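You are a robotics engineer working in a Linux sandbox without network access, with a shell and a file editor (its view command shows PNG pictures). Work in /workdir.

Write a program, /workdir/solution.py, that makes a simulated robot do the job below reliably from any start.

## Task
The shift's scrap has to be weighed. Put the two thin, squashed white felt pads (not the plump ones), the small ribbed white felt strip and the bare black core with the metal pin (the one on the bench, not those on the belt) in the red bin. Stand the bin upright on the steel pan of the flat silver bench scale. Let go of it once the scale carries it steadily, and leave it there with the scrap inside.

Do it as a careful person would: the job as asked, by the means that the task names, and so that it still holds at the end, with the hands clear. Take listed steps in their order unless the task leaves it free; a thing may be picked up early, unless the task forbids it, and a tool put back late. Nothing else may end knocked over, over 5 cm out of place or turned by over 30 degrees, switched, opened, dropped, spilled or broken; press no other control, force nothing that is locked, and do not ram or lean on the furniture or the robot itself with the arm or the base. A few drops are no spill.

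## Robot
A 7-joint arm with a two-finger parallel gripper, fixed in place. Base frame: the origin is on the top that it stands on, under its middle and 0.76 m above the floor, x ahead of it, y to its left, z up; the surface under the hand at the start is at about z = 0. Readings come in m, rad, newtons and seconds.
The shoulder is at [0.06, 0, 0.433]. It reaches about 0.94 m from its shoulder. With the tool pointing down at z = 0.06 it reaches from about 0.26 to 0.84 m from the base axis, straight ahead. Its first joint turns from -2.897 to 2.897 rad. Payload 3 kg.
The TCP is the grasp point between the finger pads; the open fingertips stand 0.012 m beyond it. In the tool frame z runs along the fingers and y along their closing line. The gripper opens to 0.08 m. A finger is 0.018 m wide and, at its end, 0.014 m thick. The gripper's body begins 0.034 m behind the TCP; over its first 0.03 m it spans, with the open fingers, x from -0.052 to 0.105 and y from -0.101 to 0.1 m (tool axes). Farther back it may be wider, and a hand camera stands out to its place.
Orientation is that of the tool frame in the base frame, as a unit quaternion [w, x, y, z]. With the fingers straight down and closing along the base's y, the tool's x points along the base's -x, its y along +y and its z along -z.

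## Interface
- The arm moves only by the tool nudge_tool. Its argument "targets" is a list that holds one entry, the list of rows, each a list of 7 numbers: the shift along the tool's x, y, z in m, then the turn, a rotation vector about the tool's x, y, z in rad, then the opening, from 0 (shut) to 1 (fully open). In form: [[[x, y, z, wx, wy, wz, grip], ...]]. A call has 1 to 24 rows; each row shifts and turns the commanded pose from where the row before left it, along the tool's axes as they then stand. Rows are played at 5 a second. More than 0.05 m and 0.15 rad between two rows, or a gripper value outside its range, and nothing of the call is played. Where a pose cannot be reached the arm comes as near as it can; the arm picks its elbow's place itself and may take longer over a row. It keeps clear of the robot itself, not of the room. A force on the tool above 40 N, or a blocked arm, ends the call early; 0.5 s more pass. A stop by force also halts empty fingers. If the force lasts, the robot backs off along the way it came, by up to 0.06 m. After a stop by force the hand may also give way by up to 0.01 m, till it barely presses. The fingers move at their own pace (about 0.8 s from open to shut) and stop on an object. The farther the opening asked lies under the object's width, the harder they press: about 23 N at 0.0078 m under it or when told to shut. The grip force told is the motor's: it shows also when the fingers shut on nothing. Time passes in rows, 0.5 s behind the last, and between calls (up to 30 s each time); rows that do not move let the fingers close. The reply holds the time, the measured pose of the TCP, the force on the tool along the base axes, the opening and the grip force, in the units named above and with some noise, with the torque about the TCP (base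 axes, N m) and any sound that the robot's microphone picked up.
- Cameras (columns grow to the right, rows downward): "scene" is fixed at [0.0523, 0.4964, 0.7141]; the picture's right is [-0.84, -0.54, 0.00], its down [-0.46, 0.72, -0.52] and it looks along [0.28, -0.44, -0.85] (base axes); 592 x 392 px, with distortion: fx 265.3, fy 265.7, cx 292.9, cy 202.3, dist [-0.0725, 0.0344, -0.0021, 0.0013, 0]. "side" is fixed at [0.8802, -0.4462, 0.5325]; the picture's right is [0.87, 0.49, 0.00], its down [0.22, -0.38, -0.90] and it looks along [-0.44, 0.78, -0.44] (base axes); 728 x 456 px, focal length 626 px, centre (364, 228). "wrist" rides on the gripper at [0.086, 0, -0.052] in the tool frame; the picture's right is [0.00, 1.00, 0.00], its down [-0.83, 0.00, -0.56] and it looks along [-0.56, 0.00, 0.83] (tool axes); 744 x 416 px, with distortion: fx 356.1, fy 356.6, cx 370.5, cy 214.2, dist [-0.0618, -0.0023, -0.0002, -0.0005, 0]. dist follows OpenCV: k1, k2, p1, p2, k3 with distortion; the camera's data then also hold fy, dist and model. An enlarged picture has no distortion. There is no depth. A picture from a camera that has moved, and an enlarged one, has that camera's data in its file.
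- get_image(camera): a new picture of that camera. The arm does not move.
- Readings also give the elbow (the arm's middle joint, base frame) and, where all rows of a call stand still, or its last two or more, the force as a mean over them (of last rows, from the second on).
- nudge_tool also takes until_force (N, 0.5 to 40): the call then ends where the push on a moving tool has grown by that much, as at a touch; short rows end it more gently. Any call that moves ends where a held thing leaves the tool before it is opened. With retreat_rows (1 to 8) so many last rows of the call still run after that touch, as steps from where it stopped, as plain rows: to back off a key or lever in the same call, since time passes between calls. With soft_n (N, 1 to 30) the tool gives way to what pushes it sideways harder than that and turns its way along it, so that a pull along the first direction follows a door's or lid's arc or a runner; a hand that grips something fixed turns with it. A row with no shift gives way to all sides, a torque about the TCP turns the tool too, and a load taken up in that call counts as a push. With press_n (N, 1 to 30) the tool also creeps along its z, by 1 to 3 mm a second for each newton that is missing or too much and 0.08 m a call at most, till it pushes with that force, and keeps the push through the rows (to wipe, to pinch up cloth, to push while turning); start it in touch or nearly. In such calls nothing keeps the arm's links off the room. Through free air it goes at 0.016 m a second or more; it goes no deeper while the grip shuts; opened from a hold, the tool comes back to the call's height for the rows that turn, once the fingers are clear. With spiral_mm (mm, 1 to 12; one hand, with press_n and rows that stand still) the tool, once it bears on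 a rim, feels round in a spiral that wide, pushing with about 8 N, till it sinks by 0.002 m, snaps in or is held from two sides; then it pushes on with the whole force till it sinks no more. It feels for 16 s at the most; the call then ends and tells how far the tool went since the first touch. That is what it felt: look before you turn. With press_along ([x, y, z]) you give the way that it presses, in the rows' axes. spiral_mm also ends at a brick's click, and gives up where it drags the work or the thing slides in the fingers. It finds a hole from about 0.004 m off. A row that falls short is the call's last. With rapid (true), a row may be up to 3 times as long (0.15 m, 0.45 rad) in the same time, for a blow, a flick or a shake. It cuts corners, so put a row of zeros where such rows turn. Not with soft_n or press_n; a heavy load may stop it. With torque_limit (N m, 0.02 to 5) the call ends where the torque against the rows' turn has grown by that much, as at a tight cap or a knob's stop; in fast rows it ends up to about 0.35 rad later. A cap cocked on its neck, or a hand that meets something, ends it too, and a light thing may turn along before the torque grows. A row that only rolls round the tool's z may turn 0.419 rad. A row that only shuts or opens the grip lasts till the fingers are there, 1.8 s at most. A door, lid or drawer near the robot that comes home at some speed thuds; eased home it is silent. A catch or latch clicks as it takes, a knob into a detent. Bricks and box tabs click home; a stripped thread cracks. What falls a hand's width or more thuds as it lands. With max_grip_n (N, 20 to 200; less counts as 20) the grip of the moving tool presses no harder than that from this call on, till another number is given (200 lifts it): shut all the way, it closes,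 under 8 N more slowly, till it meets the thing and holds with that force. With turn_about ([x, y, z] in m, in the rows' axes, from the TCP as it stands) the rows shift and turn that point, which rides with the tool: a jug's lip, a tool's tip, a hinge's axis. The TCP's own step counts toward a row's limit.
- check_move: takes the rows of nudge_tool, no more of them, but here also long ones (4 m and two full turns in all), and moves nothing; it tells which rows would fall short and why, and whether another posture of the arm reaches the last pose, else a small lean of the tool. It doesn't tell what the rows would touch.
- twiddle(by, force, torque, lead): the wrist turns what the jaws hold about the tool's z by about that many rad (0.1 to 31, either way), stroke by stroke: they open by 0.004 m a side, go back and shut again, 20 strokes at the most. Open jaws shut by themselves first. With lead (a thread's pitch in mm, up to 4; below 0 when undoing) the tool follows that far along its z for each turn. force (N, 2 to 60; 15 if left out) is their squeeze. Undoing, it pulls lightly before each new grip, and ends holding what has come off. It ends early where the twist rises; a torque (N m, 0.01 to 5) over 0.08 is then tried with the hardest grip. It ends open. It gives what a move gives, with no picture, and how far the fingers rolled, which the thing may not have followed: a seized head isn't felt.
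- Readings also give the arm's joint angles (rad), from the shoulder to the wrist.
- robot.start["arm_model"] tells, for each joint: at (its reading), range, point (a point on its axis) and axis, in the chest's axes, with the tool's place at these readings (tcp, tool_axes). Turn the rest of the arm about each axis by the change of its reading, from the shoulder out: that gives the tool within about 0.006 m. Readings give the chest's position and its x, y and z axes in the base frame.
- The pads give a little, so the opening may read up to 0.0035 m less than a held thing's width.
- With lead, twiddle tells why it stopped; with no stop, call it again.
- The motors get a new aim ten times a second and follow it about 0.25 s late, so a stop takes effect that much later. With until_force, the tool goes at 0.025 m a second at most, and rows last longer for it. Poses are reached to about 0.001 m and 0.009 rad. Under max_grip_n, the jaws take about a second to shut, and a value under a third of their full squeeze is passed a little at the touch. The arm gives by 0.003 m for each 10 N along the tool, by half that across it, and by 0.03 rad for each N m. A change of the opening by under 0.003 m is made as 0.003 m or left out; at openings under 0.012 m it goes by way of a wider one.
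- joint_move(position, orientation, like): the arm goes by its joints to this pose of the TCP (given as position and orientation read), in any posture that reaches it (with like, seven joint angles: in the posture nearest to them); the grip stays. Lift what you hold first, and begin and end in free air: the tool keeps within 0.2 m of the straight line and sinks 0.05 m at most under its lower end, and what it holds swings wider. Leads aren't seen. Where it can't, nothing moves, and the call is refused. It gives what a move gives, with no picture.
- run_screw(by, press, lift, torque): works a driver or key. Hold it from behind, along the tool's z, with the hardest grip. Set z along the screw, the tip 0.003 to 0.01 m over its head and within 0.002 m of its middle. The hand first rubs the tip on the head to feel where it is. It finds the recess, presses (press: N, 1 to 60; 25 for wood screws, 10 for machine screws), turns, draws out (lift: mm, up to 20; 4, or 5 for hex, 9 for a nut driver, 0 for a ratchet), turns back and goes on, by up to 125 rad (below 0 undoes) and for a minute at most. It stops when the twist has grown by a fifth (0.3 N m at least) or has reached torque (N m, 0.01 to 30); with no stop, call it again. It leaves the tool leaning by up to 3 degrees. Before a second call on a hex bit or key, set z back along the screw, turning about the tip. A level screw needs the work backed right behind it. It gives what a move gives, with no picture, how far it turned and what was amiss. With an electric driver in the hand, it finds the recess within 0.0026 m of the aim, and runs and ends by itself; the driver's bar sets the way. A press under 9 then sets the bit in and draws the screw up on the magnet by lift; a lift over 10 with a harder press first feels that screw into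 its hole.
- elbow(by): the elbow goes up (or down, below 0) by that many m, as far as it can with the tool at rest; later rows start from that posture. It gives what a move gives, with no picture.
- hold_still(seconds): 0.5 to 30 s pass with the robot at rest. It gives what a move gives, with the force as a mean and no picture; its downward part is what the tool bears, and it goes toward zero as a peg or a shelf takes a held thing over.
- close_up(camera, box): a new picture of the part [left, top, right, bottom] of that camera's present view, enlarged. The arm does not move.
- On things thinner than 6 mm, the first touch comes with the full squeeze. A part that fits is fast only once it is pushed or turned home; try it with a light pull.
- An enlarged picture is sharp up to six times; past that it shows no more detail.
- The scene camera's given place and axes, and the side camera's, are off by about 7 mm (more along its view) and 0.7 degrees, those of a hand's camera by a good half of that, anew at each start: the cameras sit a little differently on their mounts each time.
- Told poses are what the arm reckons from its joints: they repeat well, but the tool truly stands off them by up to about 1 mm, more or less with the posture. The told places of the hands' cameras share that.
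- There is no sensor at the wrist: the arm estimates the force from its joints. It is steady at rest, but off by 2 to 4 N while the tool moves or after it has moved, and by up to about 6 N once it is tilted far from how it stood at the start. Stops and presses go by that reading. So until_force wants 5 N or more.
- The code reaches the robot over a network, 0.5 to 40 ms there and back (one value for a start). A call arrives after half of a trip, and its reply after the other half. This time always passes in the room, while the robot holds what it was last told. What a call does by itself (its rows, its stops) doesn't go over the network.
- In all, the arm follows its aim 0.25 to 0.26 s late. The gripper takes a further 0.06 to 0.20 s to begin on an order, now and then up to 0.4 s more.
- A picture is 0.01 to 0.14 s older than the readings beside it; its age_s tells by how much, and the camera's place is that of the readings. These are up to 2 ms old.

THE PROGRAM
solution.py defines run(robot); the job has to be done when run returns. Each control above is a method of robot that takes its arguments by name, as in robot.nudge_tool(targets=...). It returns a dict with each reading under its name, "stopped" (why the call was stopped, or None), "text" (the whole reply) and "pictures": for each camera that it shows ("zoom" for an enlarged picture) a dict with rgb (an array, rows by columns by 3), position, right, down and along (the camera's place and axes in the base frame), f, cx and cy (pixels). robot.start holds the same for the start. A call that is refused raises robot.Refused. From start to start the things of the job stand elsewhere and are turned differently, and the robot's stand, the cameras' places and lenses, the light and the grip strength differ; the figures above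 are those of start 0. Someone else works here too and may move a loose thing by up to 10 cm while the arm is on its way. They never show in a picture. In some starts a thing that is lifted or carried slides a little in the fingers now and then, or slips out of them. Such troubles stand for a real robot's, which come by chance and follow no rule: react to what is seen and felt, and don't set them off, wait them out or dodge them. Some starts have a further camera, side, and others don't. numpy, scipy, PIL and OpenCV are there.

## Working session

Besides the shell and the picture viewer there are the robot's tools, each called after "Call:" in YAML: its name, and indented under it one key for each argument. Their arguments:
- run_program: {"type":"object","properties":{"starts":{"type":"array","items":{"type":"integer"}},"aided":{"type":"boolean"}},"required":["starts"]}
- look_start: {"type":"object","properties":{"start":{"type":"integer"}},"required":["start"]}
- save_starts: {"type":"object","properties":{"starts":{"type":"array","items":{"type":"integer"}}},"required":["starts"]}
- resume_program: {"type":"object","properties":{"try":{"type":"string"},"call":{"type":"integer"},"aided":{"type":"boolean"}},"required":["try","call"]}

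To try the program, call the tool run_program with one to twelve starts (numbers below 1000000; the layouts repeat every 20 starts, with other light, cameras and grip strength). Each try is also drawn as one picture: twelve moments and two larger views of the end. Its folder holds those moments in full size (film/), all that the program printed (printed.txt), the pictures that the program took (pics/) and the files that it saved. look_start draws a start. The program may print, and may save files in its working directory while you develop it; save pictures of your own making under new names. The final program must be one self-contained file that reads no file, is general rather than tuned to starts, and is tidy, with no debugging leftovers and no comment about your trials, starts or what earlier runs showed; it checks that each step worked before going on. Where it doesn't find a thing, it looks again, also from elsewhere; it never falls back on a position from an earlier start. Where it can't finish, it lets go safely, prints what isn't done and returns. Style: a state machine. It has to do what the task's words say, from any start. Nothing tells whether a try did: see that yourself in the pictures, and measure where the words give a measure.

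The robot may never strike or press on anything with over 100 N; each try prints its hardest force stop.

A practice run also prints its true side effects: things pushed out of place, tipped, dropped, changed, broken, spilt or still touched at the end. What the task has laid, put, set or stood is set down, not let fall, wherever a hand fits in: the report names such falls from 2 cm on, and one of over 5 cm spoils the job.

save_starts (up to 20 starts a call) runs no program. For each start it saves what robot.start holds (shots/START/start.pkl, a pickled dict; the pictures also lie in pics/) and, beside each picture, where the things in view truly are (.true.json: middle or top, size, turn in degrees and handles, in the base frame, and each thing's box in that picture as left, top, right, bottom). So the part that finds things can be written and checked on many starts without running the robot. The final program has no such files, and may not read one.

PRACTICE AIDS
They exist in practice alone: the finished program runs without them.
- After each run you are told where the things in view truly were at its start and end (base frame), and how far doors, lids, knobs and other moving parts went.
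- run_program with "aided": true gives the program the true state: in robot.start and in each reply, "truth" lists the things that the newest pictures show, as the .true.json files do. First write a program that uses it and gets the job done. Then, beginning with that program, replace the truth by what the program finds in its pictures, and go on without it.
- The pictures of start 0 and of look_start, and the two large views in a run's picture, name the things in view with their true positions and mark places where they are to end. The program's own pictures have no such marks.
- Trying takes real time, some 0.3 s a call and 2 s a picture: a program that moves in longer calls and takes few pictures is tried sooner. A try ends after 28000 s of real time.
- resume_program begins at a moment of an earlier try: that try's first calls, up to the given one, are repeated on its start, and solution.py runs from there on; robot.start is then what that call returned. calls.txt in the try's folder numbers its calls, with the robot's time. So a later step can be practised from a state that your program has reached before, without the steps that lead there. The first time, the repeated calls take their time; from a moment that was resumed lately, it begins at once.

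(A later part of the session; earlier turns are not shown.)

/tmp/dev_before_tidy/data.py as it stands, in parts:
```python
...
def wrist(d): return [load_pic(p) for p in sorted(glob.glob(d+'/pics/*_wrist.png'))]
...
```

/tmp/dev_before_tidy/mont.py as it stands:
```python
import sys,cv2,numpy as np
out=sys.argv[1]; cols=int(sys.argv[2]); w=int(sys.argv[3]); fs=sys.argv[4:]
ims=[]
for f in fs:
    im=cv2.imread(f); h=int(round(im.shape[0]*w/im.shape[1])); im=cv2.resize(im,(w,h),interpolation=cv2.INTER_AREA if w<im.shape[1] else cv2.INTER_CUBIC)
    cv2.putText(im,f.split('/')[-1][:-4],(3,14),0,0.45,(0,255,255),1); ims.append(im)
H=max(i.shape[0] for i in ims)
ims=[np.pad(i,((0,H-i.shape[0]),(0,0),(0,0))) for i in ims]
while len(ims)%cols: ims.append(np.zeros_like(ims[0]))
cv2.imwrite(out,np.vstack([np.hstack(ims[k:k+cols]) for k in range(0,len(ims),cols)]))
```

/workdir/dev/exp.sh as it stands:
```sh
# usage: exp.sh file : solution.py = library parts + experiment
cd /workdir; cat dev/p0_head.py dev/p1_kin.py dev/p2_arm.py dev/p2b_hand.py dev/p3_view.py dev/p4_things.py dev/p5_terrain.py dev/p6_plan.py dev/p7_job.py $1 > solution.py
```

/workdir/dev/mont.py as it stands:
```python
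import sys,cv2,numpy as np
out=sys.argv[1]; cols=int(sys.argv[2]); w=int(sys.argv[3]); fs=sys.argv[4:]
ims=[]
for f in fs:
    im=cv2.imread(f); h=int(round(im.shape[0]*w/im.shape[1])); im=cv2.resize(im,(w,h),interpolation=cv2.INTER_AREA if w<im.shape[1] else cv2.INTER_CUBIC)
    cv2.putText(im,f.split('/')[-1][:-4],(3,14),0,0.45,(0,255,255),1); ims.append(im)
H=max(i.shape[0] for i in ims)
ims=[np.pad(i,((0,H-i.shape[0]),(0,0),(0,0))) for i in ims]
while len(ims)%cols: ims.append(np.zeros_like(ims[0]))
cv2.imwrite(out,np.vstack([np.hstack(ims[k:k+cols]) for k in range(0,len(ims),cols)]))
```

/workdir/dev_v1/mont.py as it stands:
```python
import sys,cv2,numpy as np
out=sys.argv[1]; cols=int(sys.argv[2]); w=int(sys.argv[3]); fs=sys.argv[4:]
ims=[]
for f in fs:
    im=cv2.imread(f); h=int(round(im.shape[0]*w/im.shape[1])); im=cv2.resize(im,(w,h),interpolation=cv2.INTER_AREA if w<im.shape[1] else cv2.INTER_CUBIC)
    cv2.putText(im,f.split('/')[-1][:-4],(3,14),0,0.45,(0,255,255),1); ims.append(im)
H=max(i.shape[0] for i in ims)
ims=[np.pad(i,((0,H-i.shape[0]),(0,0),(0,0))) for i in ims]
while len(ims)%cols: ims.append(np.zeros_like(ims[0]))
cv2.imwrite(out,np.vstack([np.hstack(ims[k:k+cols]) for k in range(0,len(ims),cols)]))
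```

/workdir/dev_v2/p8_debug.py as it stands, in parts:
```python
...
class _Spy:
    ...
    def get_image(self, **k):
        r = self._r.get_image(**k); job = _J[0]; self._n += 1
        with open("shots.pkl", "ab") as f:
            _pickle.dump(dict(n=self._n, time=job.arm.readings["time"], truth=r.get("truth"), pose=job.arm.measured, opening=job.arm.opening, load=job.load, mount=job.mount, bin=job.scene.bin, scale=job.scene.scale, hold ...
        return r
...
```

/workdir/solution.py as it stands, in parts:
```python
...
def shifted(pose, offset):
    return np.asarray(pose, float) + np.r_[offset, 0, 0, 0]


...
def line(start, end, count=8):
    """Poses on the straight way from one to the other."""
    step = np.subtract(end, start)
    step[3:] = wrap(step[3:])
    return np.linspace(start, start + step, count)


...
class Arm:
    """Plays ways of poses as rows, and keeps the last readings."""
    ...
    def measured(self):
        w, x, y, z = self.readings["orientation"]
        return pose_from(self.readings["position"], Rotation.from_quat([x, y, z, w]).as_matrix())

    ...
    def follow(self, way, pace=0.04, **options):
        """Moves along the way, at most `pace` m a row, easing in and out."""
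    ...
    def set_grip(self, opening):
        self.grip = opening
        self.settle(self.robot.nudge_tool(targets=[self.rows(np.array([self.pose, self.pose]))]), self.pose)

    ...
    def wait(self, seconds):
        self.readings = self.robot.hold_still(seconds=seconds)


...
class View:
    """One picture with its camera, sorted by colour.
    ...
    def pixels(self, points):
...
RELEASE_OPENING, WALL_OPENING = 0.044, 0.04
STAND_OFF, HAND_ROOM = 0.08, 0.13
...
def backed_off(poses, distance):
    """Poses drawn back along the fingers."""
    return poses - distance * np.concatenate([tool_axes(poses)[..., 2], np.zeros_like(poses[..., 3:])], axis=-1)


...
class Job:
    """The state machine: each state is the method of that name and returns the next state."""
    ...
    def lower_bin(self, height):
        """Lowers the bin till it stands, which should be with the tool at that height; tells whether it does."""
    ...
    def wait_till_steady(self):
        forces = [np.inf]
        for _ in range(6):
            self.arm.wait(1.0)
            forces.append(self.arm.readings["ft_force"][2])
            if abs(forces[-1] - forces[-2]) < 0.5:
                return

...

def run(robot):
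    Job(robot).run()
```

View /tmp/a.png

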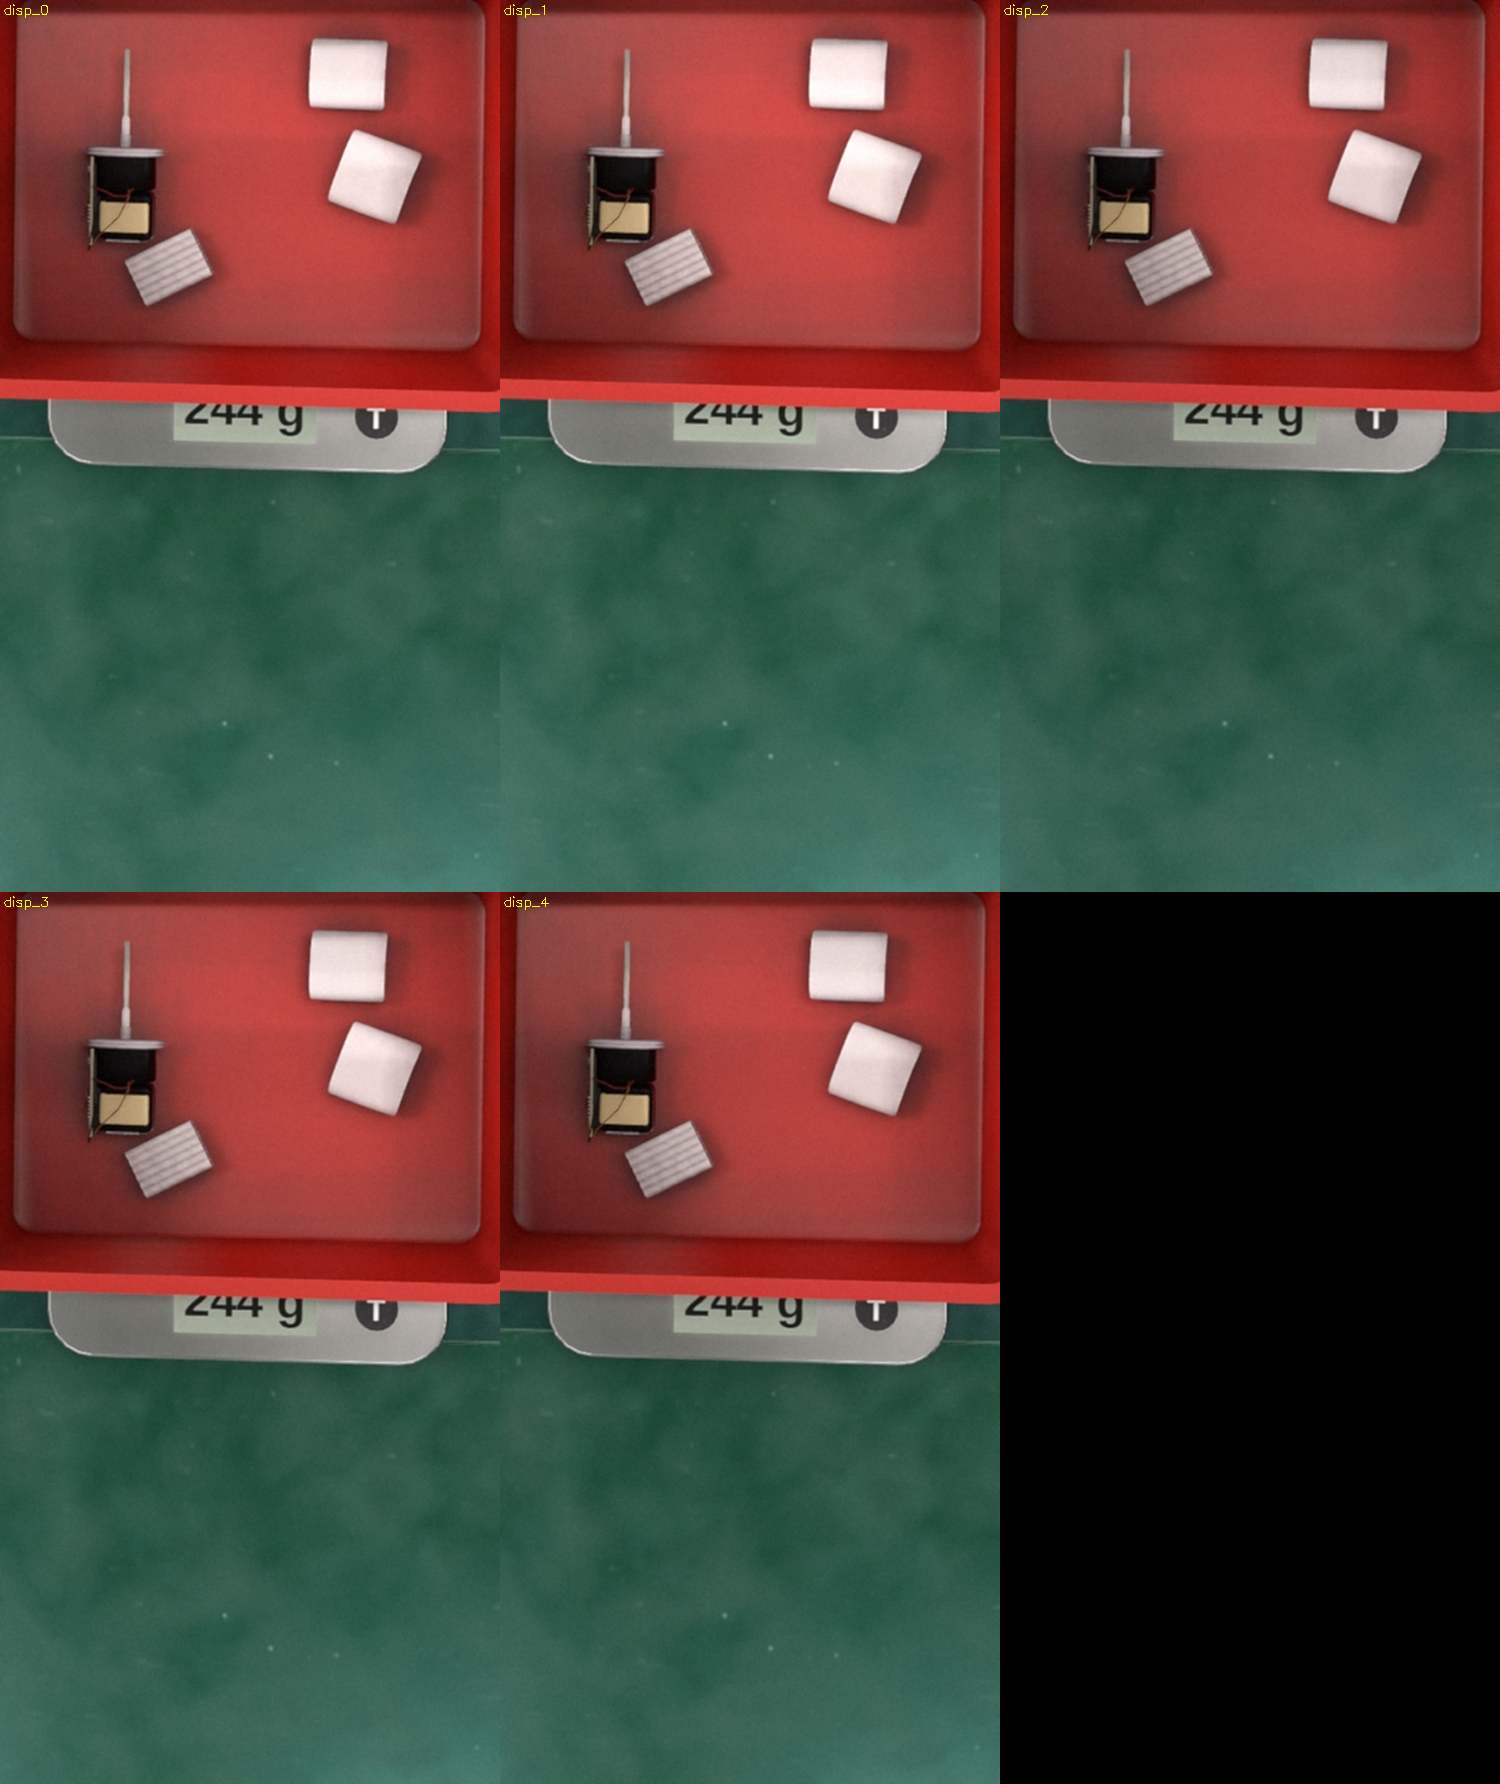

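```bash
cd /workdir && ls runs/046_start221/pics/000*; python - <<'EOF'
src=open('dev/final_v2.py').read()
src=src[:src.index('def run(robot):')]
src+='''
def run(robot):
    arm = Arm(robot); arm.grip = 0.0
    scene = View(robot.get_image(camera="scene")["pictures"]["scene"])
    u, v = np.ravel(scene.pixels(np.array([0.5, -0.168, 0.019])))[:2]
    n = [0]
    def disp(name):
        z = robot.close_up(camera="scene", box=[int(u-25), int(v-18), int(u+25), int(v+18)])["pictures"]["zoom"]["rgb"]
        cv2.imwrite(f"d{n[0]:02d}_{name}.png", z[..., ::-1].copy()); n[0] += 1
        print(name, arm.measured[:3].round(4), arm.pose[:3].round(4), arm.readings["ft_force"])
    disp("held")
    arm.wait(1); disp("held2")
    home = arm.pose.copy()
    arm.set_grip(WALL_OPENING); disp("open")
    arm.wait(2); disp("open2")
    arm.set_grip(0.0); disp("regrip")
    arm.follow(line(arm.pose, shifted(home, [0, 0, 0.01])), pace=0.003); arm.wait(1); disp("lifted")
    arm.follow(line(arm.pose, shifted(home, [0, 0, 0.0005])), pace=0.002); arm.wait(1); disp("down")
    arm.set_grip(WALL_OPENING); disp("open")
    arm.follow(line(arm.pose, backed_off(arm.pose, STAND_OFF))); arm.wait(2); disp("clear")
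'''
open('solution.py','w').write(src)
EOF
```

```text
runs/046_start221/pics/000_scene.json
runs/046_start221/pics/000_scene.png
runs/046_start221/pics/000_side.json
runs/046_start221/pics/000_side.png
runs/046_start221/pics/000_wrist.json
runs/046_start221/pics/000_wrist.png
```

Call:
resume_program:
  try: "046_start221"
  call: 163

```text
start 221: the program ran to its end; ended at 255 s after 21 calls; force stops 0; side effects: none; picture: runs/048_start221/film.png
truly, at the start (base frame, m): crushed pad middle [0.766, -0.289, 0.006], turned -55.0 degrees; reject bin middle [0.368, 0.101, 0.043], turned 151.0 degrees; crushed pad middle [0.691, -0.184, 0.006], turned -47.0 degrees; ribbed felt strip middle [0.77, 0.08, 0.005], turned 180.0 degrees; core with a torn wire middle [0.68, -0.001, 0.009], turned 180.0 degrees; bench scale pan top [0.5, -0.268, 0.018], turned 180.0 degrees
truly, at the end (base frame, m): crushed pad middle [0.458, -0.307, 0.027], turned 88.0 degrees; reject bin middle [0.5, -0.266, 0.061], turned 90.0 degrees; crushed pad middle [0.447, -0.265, 0.027], turned 70.0 degrees; ribbed felt strip middle [0.531, -0.226, 0.026], turned 117.0 degrees; core with a torn wire middle [0.549, -0.276, 0.03], turned -1.0 degrees; bench scale pan top [0.5, -0.268, 0.018], turned 180.0 degrees; bench scale middle [0.5, -0.25, 0.009], turned 180.0 degrees; bench scale tare button middle [0.445, -0.164, 0.019], slid to -0.0 (shut 0.0, open 0.002); vaporiser core middle [0.541, -0.565, 0.006], turned -69.0 degrees; wick sleeve middle [0.236, -0.281, 0.014], turned -16.0 degrees; finished core middle [0.672, -0.562, 0.006], turned 87.0 degrees; wick sleeve middle [0.219, -0.31, 0.005], turned -59.0 degrees; fitted pad middle [0.688, -0.563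, 0.007], turned 87.0 degrees; sleeve tray middle [0.2, -0.359, 0.021], turned -175.0 degrees; wick sleeve middle [0.207, -0.298, 0.005], turned -102.0 degrees
truly, parts that move: bench scale tare button slides from 0 (shut) to 2 (open) mm: -0 at the start, -0 to -0 on the way, -0 at the end; tester power switch turns from 0 (shut) to 90 (open) degrees: 90 at the start, 90 to 90 on the way, 90 at the end; emergency stop slides from 0 (shut) to 9 (open) mm: -0 at the start, -0 to -0 on the way, -0 at the end
held [ 0.4978 -0.3403  0.0776] [ 0.4978 -0.3403  0.0776] [0.7, 1.2, -2.0]
held2 [ 0.4978 -0.3403  0.0776] [ 0.4978 -0.3403  0.0776] [-0.2, 1.9, 0.2]
open [ 0.4979 -0.3403  0.0766] [ 0.4978 -0.3403  0.0776] [0.6, 0.4, 0.0]
open2 [ 0.4979 -0.3403  0.0766] [ 0.4978 -0.3403  0.0776] [0.5, 0.6, 0.0]
regrip [ 0.4979 -0.3403  0.0766] [ 0.4978 -0.3403  0.0776] [0.4, 0.5, 0.2]
lifted [ 0.4976 -0.3402  0.0864] [ 0.4978 -0.3403  0.0876] [-0.9, 0.4, -5.8]
down [ 0.4971 -0.3401  0.0774] [ 0.4978 -0.3403  0.0781] [0.4, -1.1, -1.8]
open [ 0.4971 -0.3401  0.0775] [ 0.4978 -0.3403  0.0781] [0.2, -1.3, 0.7]
clear [ 0.4976 -0.3395  0.1573] [ 0.4978 -0.3405  0.1581] [-1.0, 2.3, -1.5]
```

```bash
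cd /workdir && cp solution.py dev/probe_display2.py && cp dev/final_v2.py solution.py && python dev/mont.py /tmp/a.png 3 500 runs/048_start221/d0*.png
```

```text
(no output)
```

View /tmp/a.png

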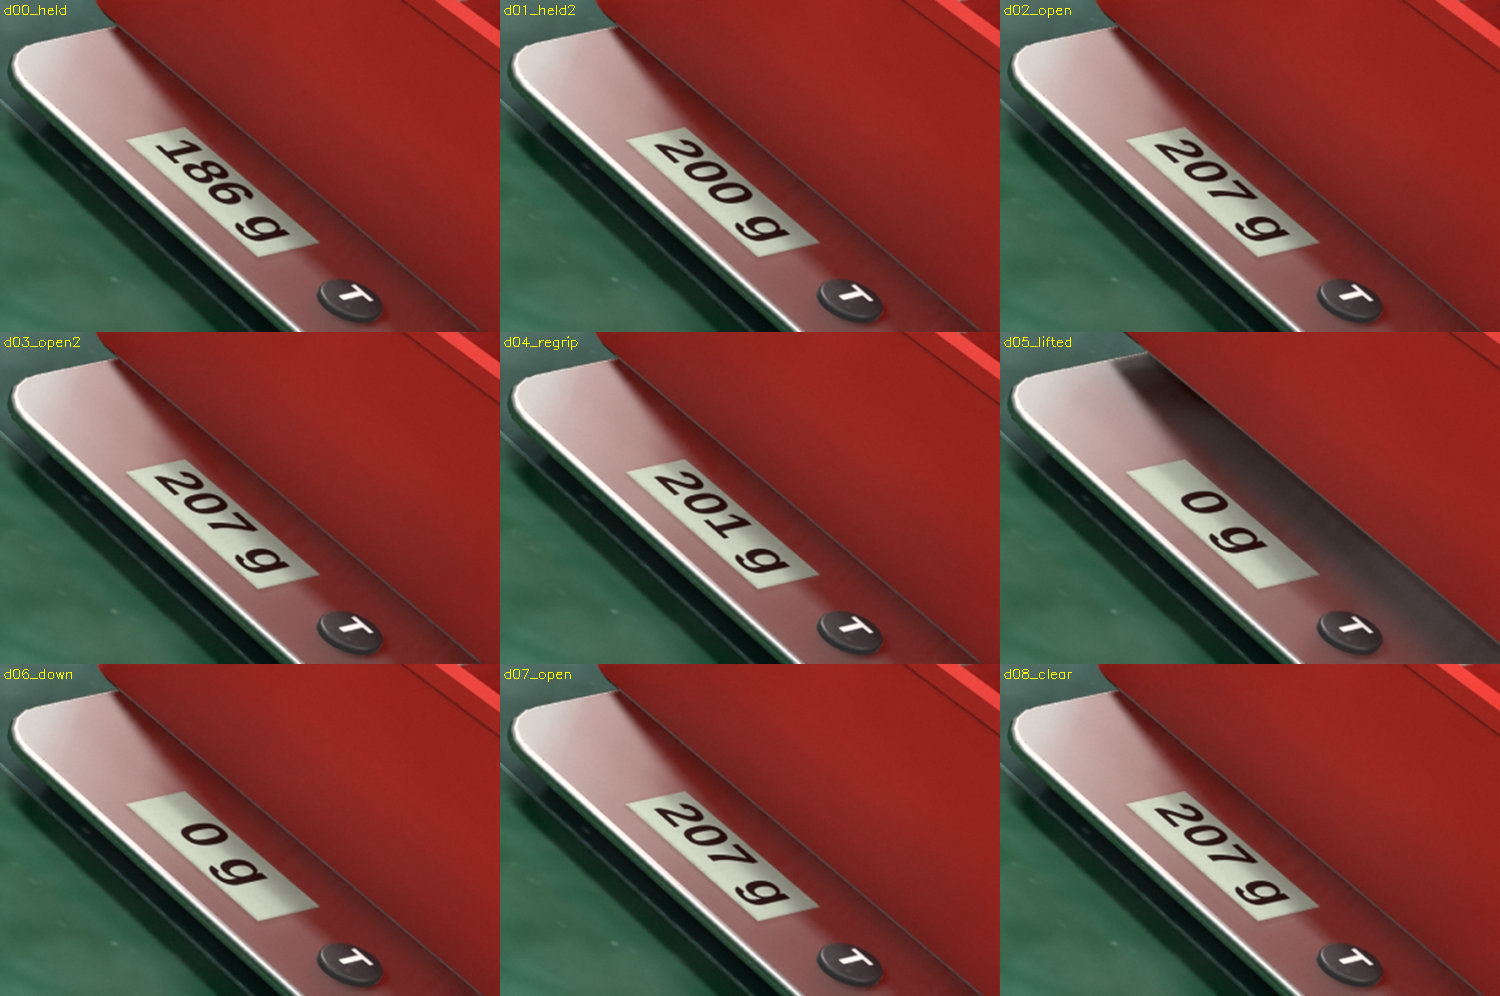

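```bash
cd /workdir && python - <<'EOF'
src=open('dev/final_v2.py').read()
src=src[:src.index('def run(robot):')]
src+='''
def run(robot):
    arm = Arm(robot)
    print(robot.start["text"][:900])
    scene = View(robot.get_image(camera="scene")["pictures"]["scene"])
    u, v = np.ravel(scene.pixels(np.array([0.5, -0.168, 0.019])))[:2]
    n = [0]
    def disp(name):
        z = robot.close_up(camera="scene", box=[int(u-25), int(v-18), int(u+25), int(v+18)])["pictures"]["zoom"]["rgb"]
        cv2.imwrite(f"d{n[0]:02d}_{name}.png", z[..., ::-1].copy()); n[0] += 1
    disp("now")
    z = robot.get_image(camera="wrist")["pictures"]["wrist"]["rgb"]
    cv2.imwrite("w.png", z[..., ::-1].copy())
    arm.wait(1); disp("later")
'''
open('solution.py','w').write(src)
EOF
```

```text
(no output)
```

Call:
resume_program:
  try: "046_start221"
  call: 164

```text
start 221: the program ran to its end; ended at 239 s after 5 calls; force stops 0; side effects: none; picture: runs/049_start221/film.png
truly, at the start (base frame, m): crushed pad middle [0.766, -0.289, 0.006], turned -55.0 degrees; reject bin middle [0.368, 0.101, 0.043], turned 151.0 degrees; crushed pad middle [0.691, -0.184, 0.006], turned -47.0 degrees; ribbed felt strip middle [0.77, 0.08, 0.005], turned 180.0 degrees; core with a torn wire middle [0.68, -0.001, 0.009], turned 180.0 degrees; bench scale pan top [0.5, -0.268, 0.018], turned 180.0 degrees
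truly, at the end (base frame, m): crushed pad middle [0.458, -0.306, 0.027], turned 88.0 degrees; reject bin middle [0.5, -0.266, 0.061], turned 90.0 degrees; crushed pad middle [0.447, -0.264, 0.027], turned 70.0 degrees; ribbed felt strip middle [0.531, -0.226, 0.026], turned 117.0 degrees; core with a torn wire middle [0.549, -0.275, 0.03], turned -1.0 degrees; bench scale pan top [0.5, -0.268, 0.018], turned 180.0 degrees; bench scale middle [0.5, -0.25, 0.009], turned 180.0 degrees; bench scale tare button middle [0.445, -0.164, 0.019], slid to -0.0 (shut 0.0, open 0.002); vaporiser core middle [0.541, -0.565, 0.006], turned -69.0 degrees; wick sleeve middle [0.236, -0.281, 0.014], turned -16.0 degrees; finished core middle [0.672, -0.562, 0.006], turned 87.0 degrees; wick sleeve middle [0.219, -0.31, 0.005], turned -59.0 degrees; fitted pad middle [0.688, -0.563, 0.007], turned 87.0 degrees; wick sleeve middle [0.207, -0.298, 0.005], turned -102.0 degrees; sleeve tray middle [0.2, -0.359, 0.021], turned -175.0 degrees
truly, parts that move: bench scale tare button slides from 0 (shut) to 2 (open) mm: -0 at the start, -0 to -0 on the way, -0 at the end
time: 237.4
position: [0.4978, -0.3403, 0.0765]
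orientation: [0.0, 0.003, 1.0, 0.001]
ft_force: [0.1, 1.6, 0.7]
mean force: [0.32, 1.7, 0.46]
ft_torque: [-0.11, -0.07, -0.04]
opening: 0.0399
grasp_force: 0.0
joint angles: [-0.88, 0.716, 0.18, 2.107, -0.347, 0.349, -0.41]
elbow: [0.242, -0.198, 0.6181]
joints allow a turn about the tool's z of: [3.491, -3.665]
chest position: [-0.0001, -0.0, 0.4329]
chest axes: [[1.0, 0.0, 0.0], [0.0, 1.0, 0.0], [0.0, 0.0, 1.0]]
```

Call:
resume_program:
  try: "046_start221"
  call: 165

```text
start 221: the program ran to its end; ended at 241 s after 5 calls; force stops 0; side effects: none; picture: runs/050_start221/film.png
truly, at the start (base frame, m): crushed pad middle [0.766, -0.289, 0.006], turned -55.0 degrees; reject bin middle [0.368, 0.101, 0.043], turned 151.0 degrees; crushed pad middle [0.691, -0.184, 0.006], turned -47.0 degrees; ribbed felt strip middle [0.77, 0.08, 0.005], turned 180.0 degrees; core with a torn wire middle [0.68, -0.001, 0.009], turned 180.0 degrees; bench scale pan top [0.5, -0.268, 0.018], turned 180.0 degrees
truly, at the end (base frame, m): crushed pad middle [0.458, -0.306, 0.027], turned 88.0 degrees; reject bin middle [0.5, -0.266, 0.061], turned 90.0 degrees; crushed pad middle [0.447, -0.264, 0.027], turned 70.0 degrees; ribbed felt strip middle [0.531, -0.226, 0.026], turned 117.0 degrees; core with a torn wire middle [0.549, -0.275, 0.03], turned -1.0 degrees; bench scale pan top [0.5, -0.268, 0.018], turned 180.0 degrees; bench scale middle [0.5, -0.25, 0.009], turned 180.0 degrees; bench scale tare button middle [0.445, -0.164, 0.019], slid to -0.0 (shut 0.0, open 0.002); vaporiser core middle [0.541, -0.565, 0.006], turned -69.0 degrees; wick sleeve middle [0.236, -0.281, 0.014], turned -16.0 degrees; finished core middle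 [0.672, -0.562, 0.006], turned 87.0 degrees; wick sleeve middle [0.219, -0.31, 0.005], turned -59.0 degrees; fitted pad middle [0.688, -0.563, 0.007], turned 87.0 degrees; sleeve tray middle [0.2, -0.359, 0.021], turned -175.0 degrees; wick sleeve middle [0.207, -0.298, 0.005], turned -102.0 degrees
truly, parts that move: bench scale tare button slides from 0 (shut) to 2 (open) mm: -0 at the start, -0 to -0 on the way, -0 at the end
time: 239.0
position: [0.4969, -0.3398, 0.1567]
orientation: [0.0, 0.003, 1.0, 0.001]
ft_force: [-1.2, 0.6, -2.8]
ft_torque: [-0.07, -0.19, 0.0]
opening: 0.0399
grasp_force: 0.0
joint angles: [-0.941, 0.513, 0.257, 2.183, -0.272, 0.475, -0.466]
elbow: [0.2089, -0.169, 0.669]
joints allow a turn about the tool's z of: [3.491, -3.665]
chest position: [-0.0001, -0.0, 0.4329]
chest axes: [[1.0, 0.0, 0.0], [0.0, 1.0, 0.0], [0.0, 0.0, 1.0]]
```

```bash
cd /workdir && cp solution.py dev/probe_display3.py && cp dev/final_v2.py solution.py && python dev/mont.py /tmp/a.png 3 500 runs/049_start221/d0*.png runs/049_start221/w.png runs/050_start221/d0*.png runs/050_start221/w.png
```

```text
(no output)
```

View /tmp/a.png

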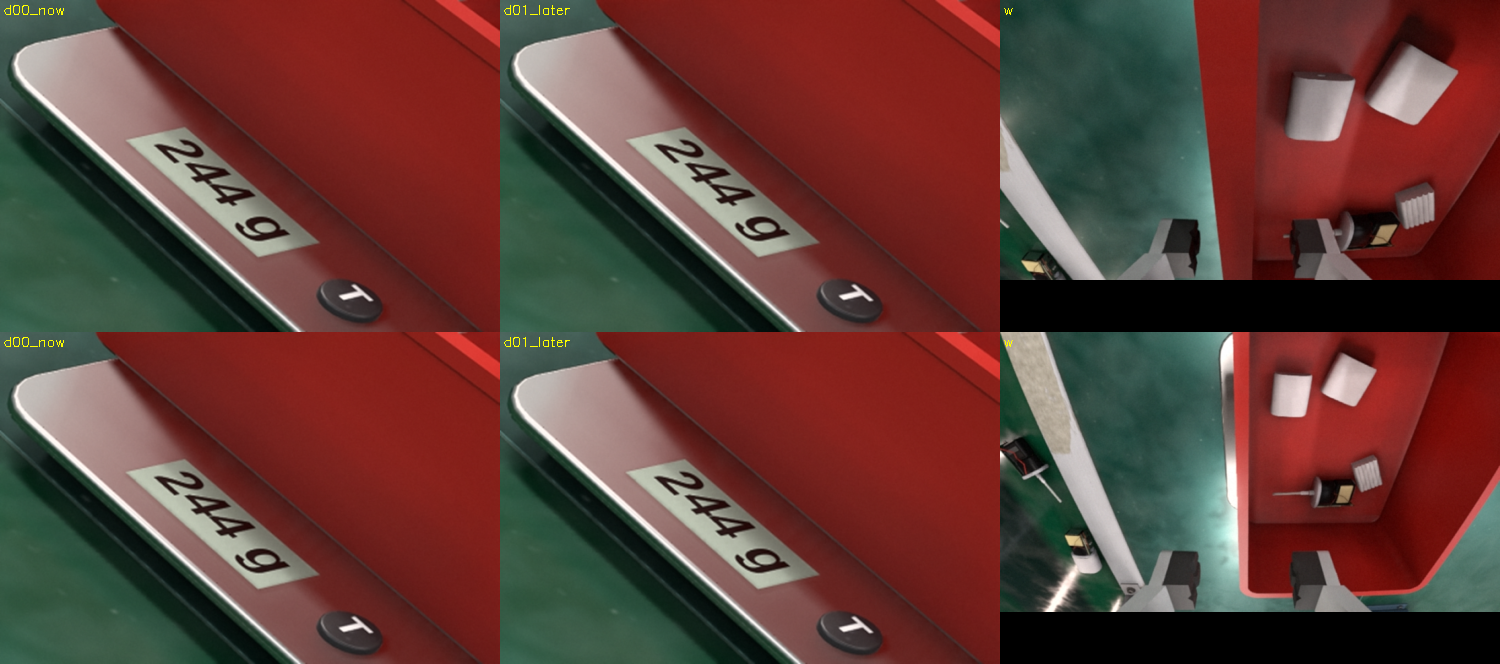

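```bash
cd /workdir && cat > dev/probe_cycles.txt <<'EOF'
def run(robot):
    job = Job.__new__(Job)
    arm = job.arm = Arm(robot); arm.grip = 0.0
    scene = View(robot.get_image(camera="scene")["pictures"]["scene"])
    u, v = np.ravel(scene.pixels(np.array([0.5, -0.168, 0.019])))[:2]
    def disp():
        z = robot.close_up(camera="scene", box=[int(u-25), int(v-18), int(u+25), int(v+18)])["pictures"]["zoom"]["rgb"]
        z = cv2.resize(z, (500, 332), interpolation=cv2.INTER_AREA)
        return z[115:265, 115:330, ::-1].copy()
    arm.wait(1)
    arm.set_grip(WALL_OPENING)
    home = arm.measured.copy(); home[3:] = arm.pose[3:]
    arm.pose = home.copy()
    tiles = []
    rng = np.random.default_rng(SEED)
    for k in range(CYCLES):
        arm.follow(line(arm.pose, shifted(home, [0, 0, 0.001])))
        arm.set_grip(0.0)
        h = arm.pose[2]
        arm.follow(line(arm.pose, shifted(home, [0, 0, rng.uniform(0.015, 0.025)])), pace=0.01)
        ok = job.lower_bin(h)
        job.wait_till_steady()
        before = arm.measured[2]
        release(job, k)
        t = disp()
        cv2.putText(t, str(k), (2, 140), cv2.FONT_HERSHEY_SIMPLEX, 0.7, (0, 255, 255), 2)
        tiles.append(t)
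        with open("cycles.txt", "a") as f:
            print(k, ok, round(before, 4), arm.measured[:3].round(4), file=f)
    while len(tiles) % 10: tiles.append(np.zeros_like(tiles[0]))
    sheet = np.vstack([np.hstack(tiles[i:i+10]) for i in range(0, len(tiles), 10)])
    cv2.imwrite("sheet.png", cv2.resize(sheet, None, fx=0.55, fy=0.55, interpolation=cv2.INTER_AREA))
EOF
python - <<'EOF'
src=open('dev/final_v2.py').read()
src=src[:src.index('def run(robot):')]
src+='''
SEED, CYCLES = 1, 100
def release(job, k):
    job.arm.set_grip(WALL_OPENING)
'''+open('dev/probe_cycles.txt').read()
open('solution.py','w').write(src)
EOF
```

```text
(no output)
```

Call:
resume_program:
  try: "046_start221"
  call: 163

```text
start 221: the program ran to its end; ended at 1672 s after 1248 calls; force stops 0; side effects: none; picture: runs/051_start221/film.png
truly, at the start (base frame, m): crushed pad middle [0.766, -0.289, 0.006], turned -55.0 degrees; reject bin middle [0.368, 0.101, 0.043], turned 151.0 degrees; crushed pad middle [0.691, -0.184, 0.006], turned -47.0 degrees; ribbed felt strip middle [0.77, 0.08, 0.005], turned 180.0 degrees; core with a torn wire middle [0.68, -0.001, 0.009], turned 180.0 degrees; bench scale pan top [0.5, -0.268, 0.018], turned 180.0 degrees
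truly, at the end (base frame, m): crushed pad middle [0.461, -0.318, 0.027], turned 86.0 degrees; reject bin middle [0.503, -0.266, 0.061], turned 90.0 degrees; crushed pad middle [0.448, -0.262, 0.027], turned 72.0 degrees; ribbed felt strip middle [0.533, -0.213, 0.026], turned 118.0 degrees; core with a torn wire middle [0.552, -0.267, 0.03], turned -2.0 degrees; bench scale pan top [0.5, -0.268, 0.018], turned 180.0 degrees; bench scale middle [0.5, -0.25, 0.009], turned 180.0 degrees; bench scale tare button middle [0.445, -0.164, 0.019], slid to -0.0 (shut 0.0, open 0.002); vaporiser core middle [0.541, -0.565, 0.006], turned -69.0 degrees; wick sleeve middle [0.236, -0.281, 0.014], turned -16.0 degrees; finished core middle [0.672, -0.562, 0.006], turned 87.0 degrees; wick sleeve middle [0.219, -0.31, 0.005], turned -59.0 degrees; fitted pad middle [0.688, -0.563, 0.007], turned 87.0 degrees; wick sleeve middle [0.207, -0.298, 0.005], turned -102.0 degrees; sleeve tray middle [0.2, -0.359, 0.021], turned -175.0 degrees
truly, parts that move: bench scale tare button slides from 0 (shut) to 2 (open) mm: -0 at the start, -0 to -0 on the way, -0 at the end
```

```bash
cd /workdir && cp dev/final_v2.py solution.py && head -12 runs/051_start221/cycles.txt; grep -c True runs/051_start221/cycles.txt
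```

```text
0 True 0.0775 [ 0.4976 -0.3401  0.0776]
1 True 0.0776 [ 0.498  -0.3401  0.0777]
2 True 0.0776 [ 0.4975 -0.3395  0.0778]
3 True 0.0769 [ 0.4972 -0.3399  0.0769]
4 True 0.0784 [ 0.4981 -0.3404  0.0771]
5 True 0.0774 [ 0.4975 -0.3395  0.0762]
6 True 0.0775 [ 0.4974 -0.3406  0.0764]
7 True 0.0772 [ 0.4975 -0.3402  0.0772]
8 True 0.0773 [ 0.4977 -0.3403  0.0773]
9 True 0.0773 [ 0.4969 -0.3402  0.0772]
10 True 0.077 [ 0.4978 -0.3401  0.0762]
11 True 0.0771 [ 0.4977 -0.3407  0.077 ]
100
```

View /workdir/runs/051_start221/sheet.png

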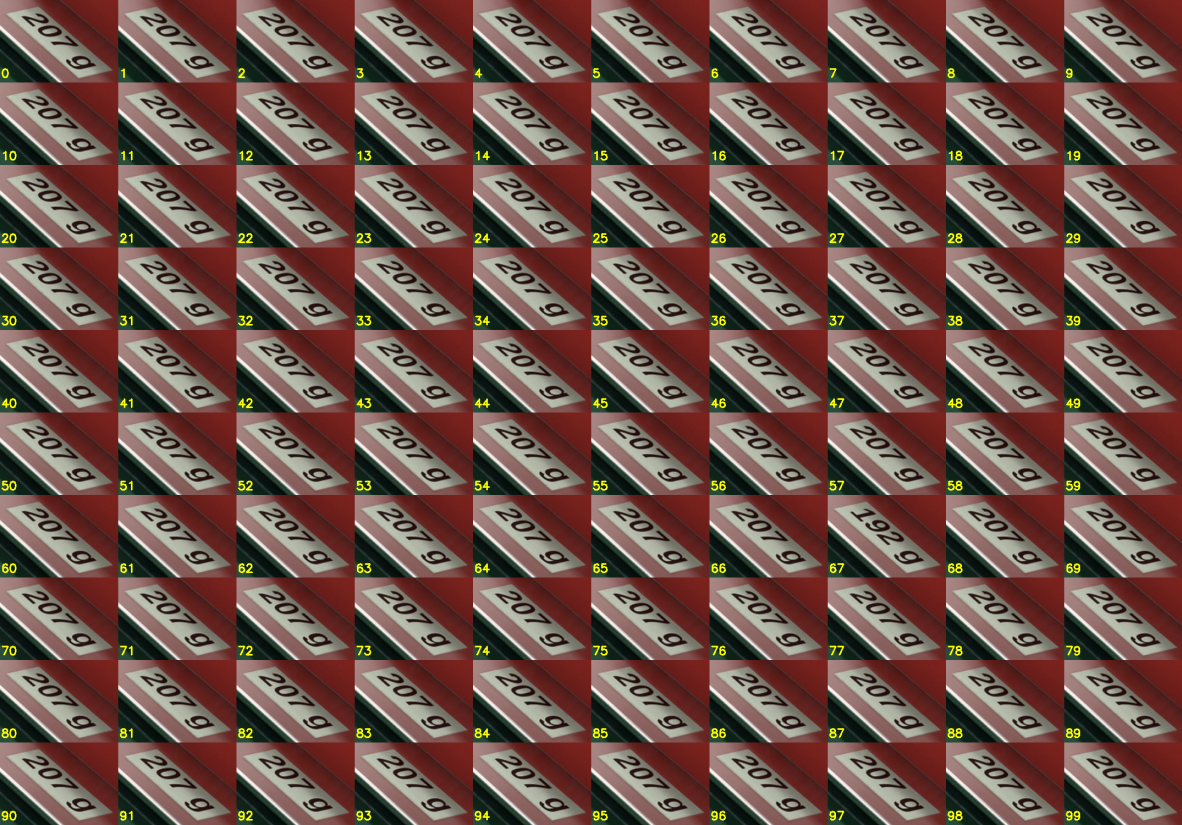

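```bash
cd /workdir && cmp solution.py runs/046_start221/solution.py && echo same; cat > /tmp/seq.py <<'EOF'
import sys, glob, cv2, numpy as np, os
out=sys.argv[1]; rows=[]
for d in sys.argv[2:]:
    ps=sorted(glob.glob(d+'/pics/*wrist.png'))[9:]
    tiles=[]
    for p in ps:
        t=cv2.resize(cv2.imread(p),(270,151),interpolation=cv2.INTER_AREA)
        cv2.putText(t,d[-3:]+':'+os.path.basename(p)[:3],(2,13),cv2.FONT_HERSHEY_SIMPLEX,0.45,(0,255,255),1)
        tiles.append(t)
    while len(tiles)%7: tiles.append(np.zeros_like(tiles[0]))
    rows+=[np.hstack(tiles[i:i+7]) for i in range(0,len(tiles),7)]
cv2.imwrite(out,np.vstack(rows))
EOF
python /tmp/seq.py /tmp/s1.png runs/046_start223 runs/046_start231; python /tmp/seq.py /tmp/s2.png runs/046_start233 runs/046_start236; python /tmp/seq.py /tmp/s3.png runs/046_start239 runs/046_start234;  python /tmp/seq.py /tmp/s4.png runs/046_start221 runs/046_start222 runs/046_start237
```

```text
same
```

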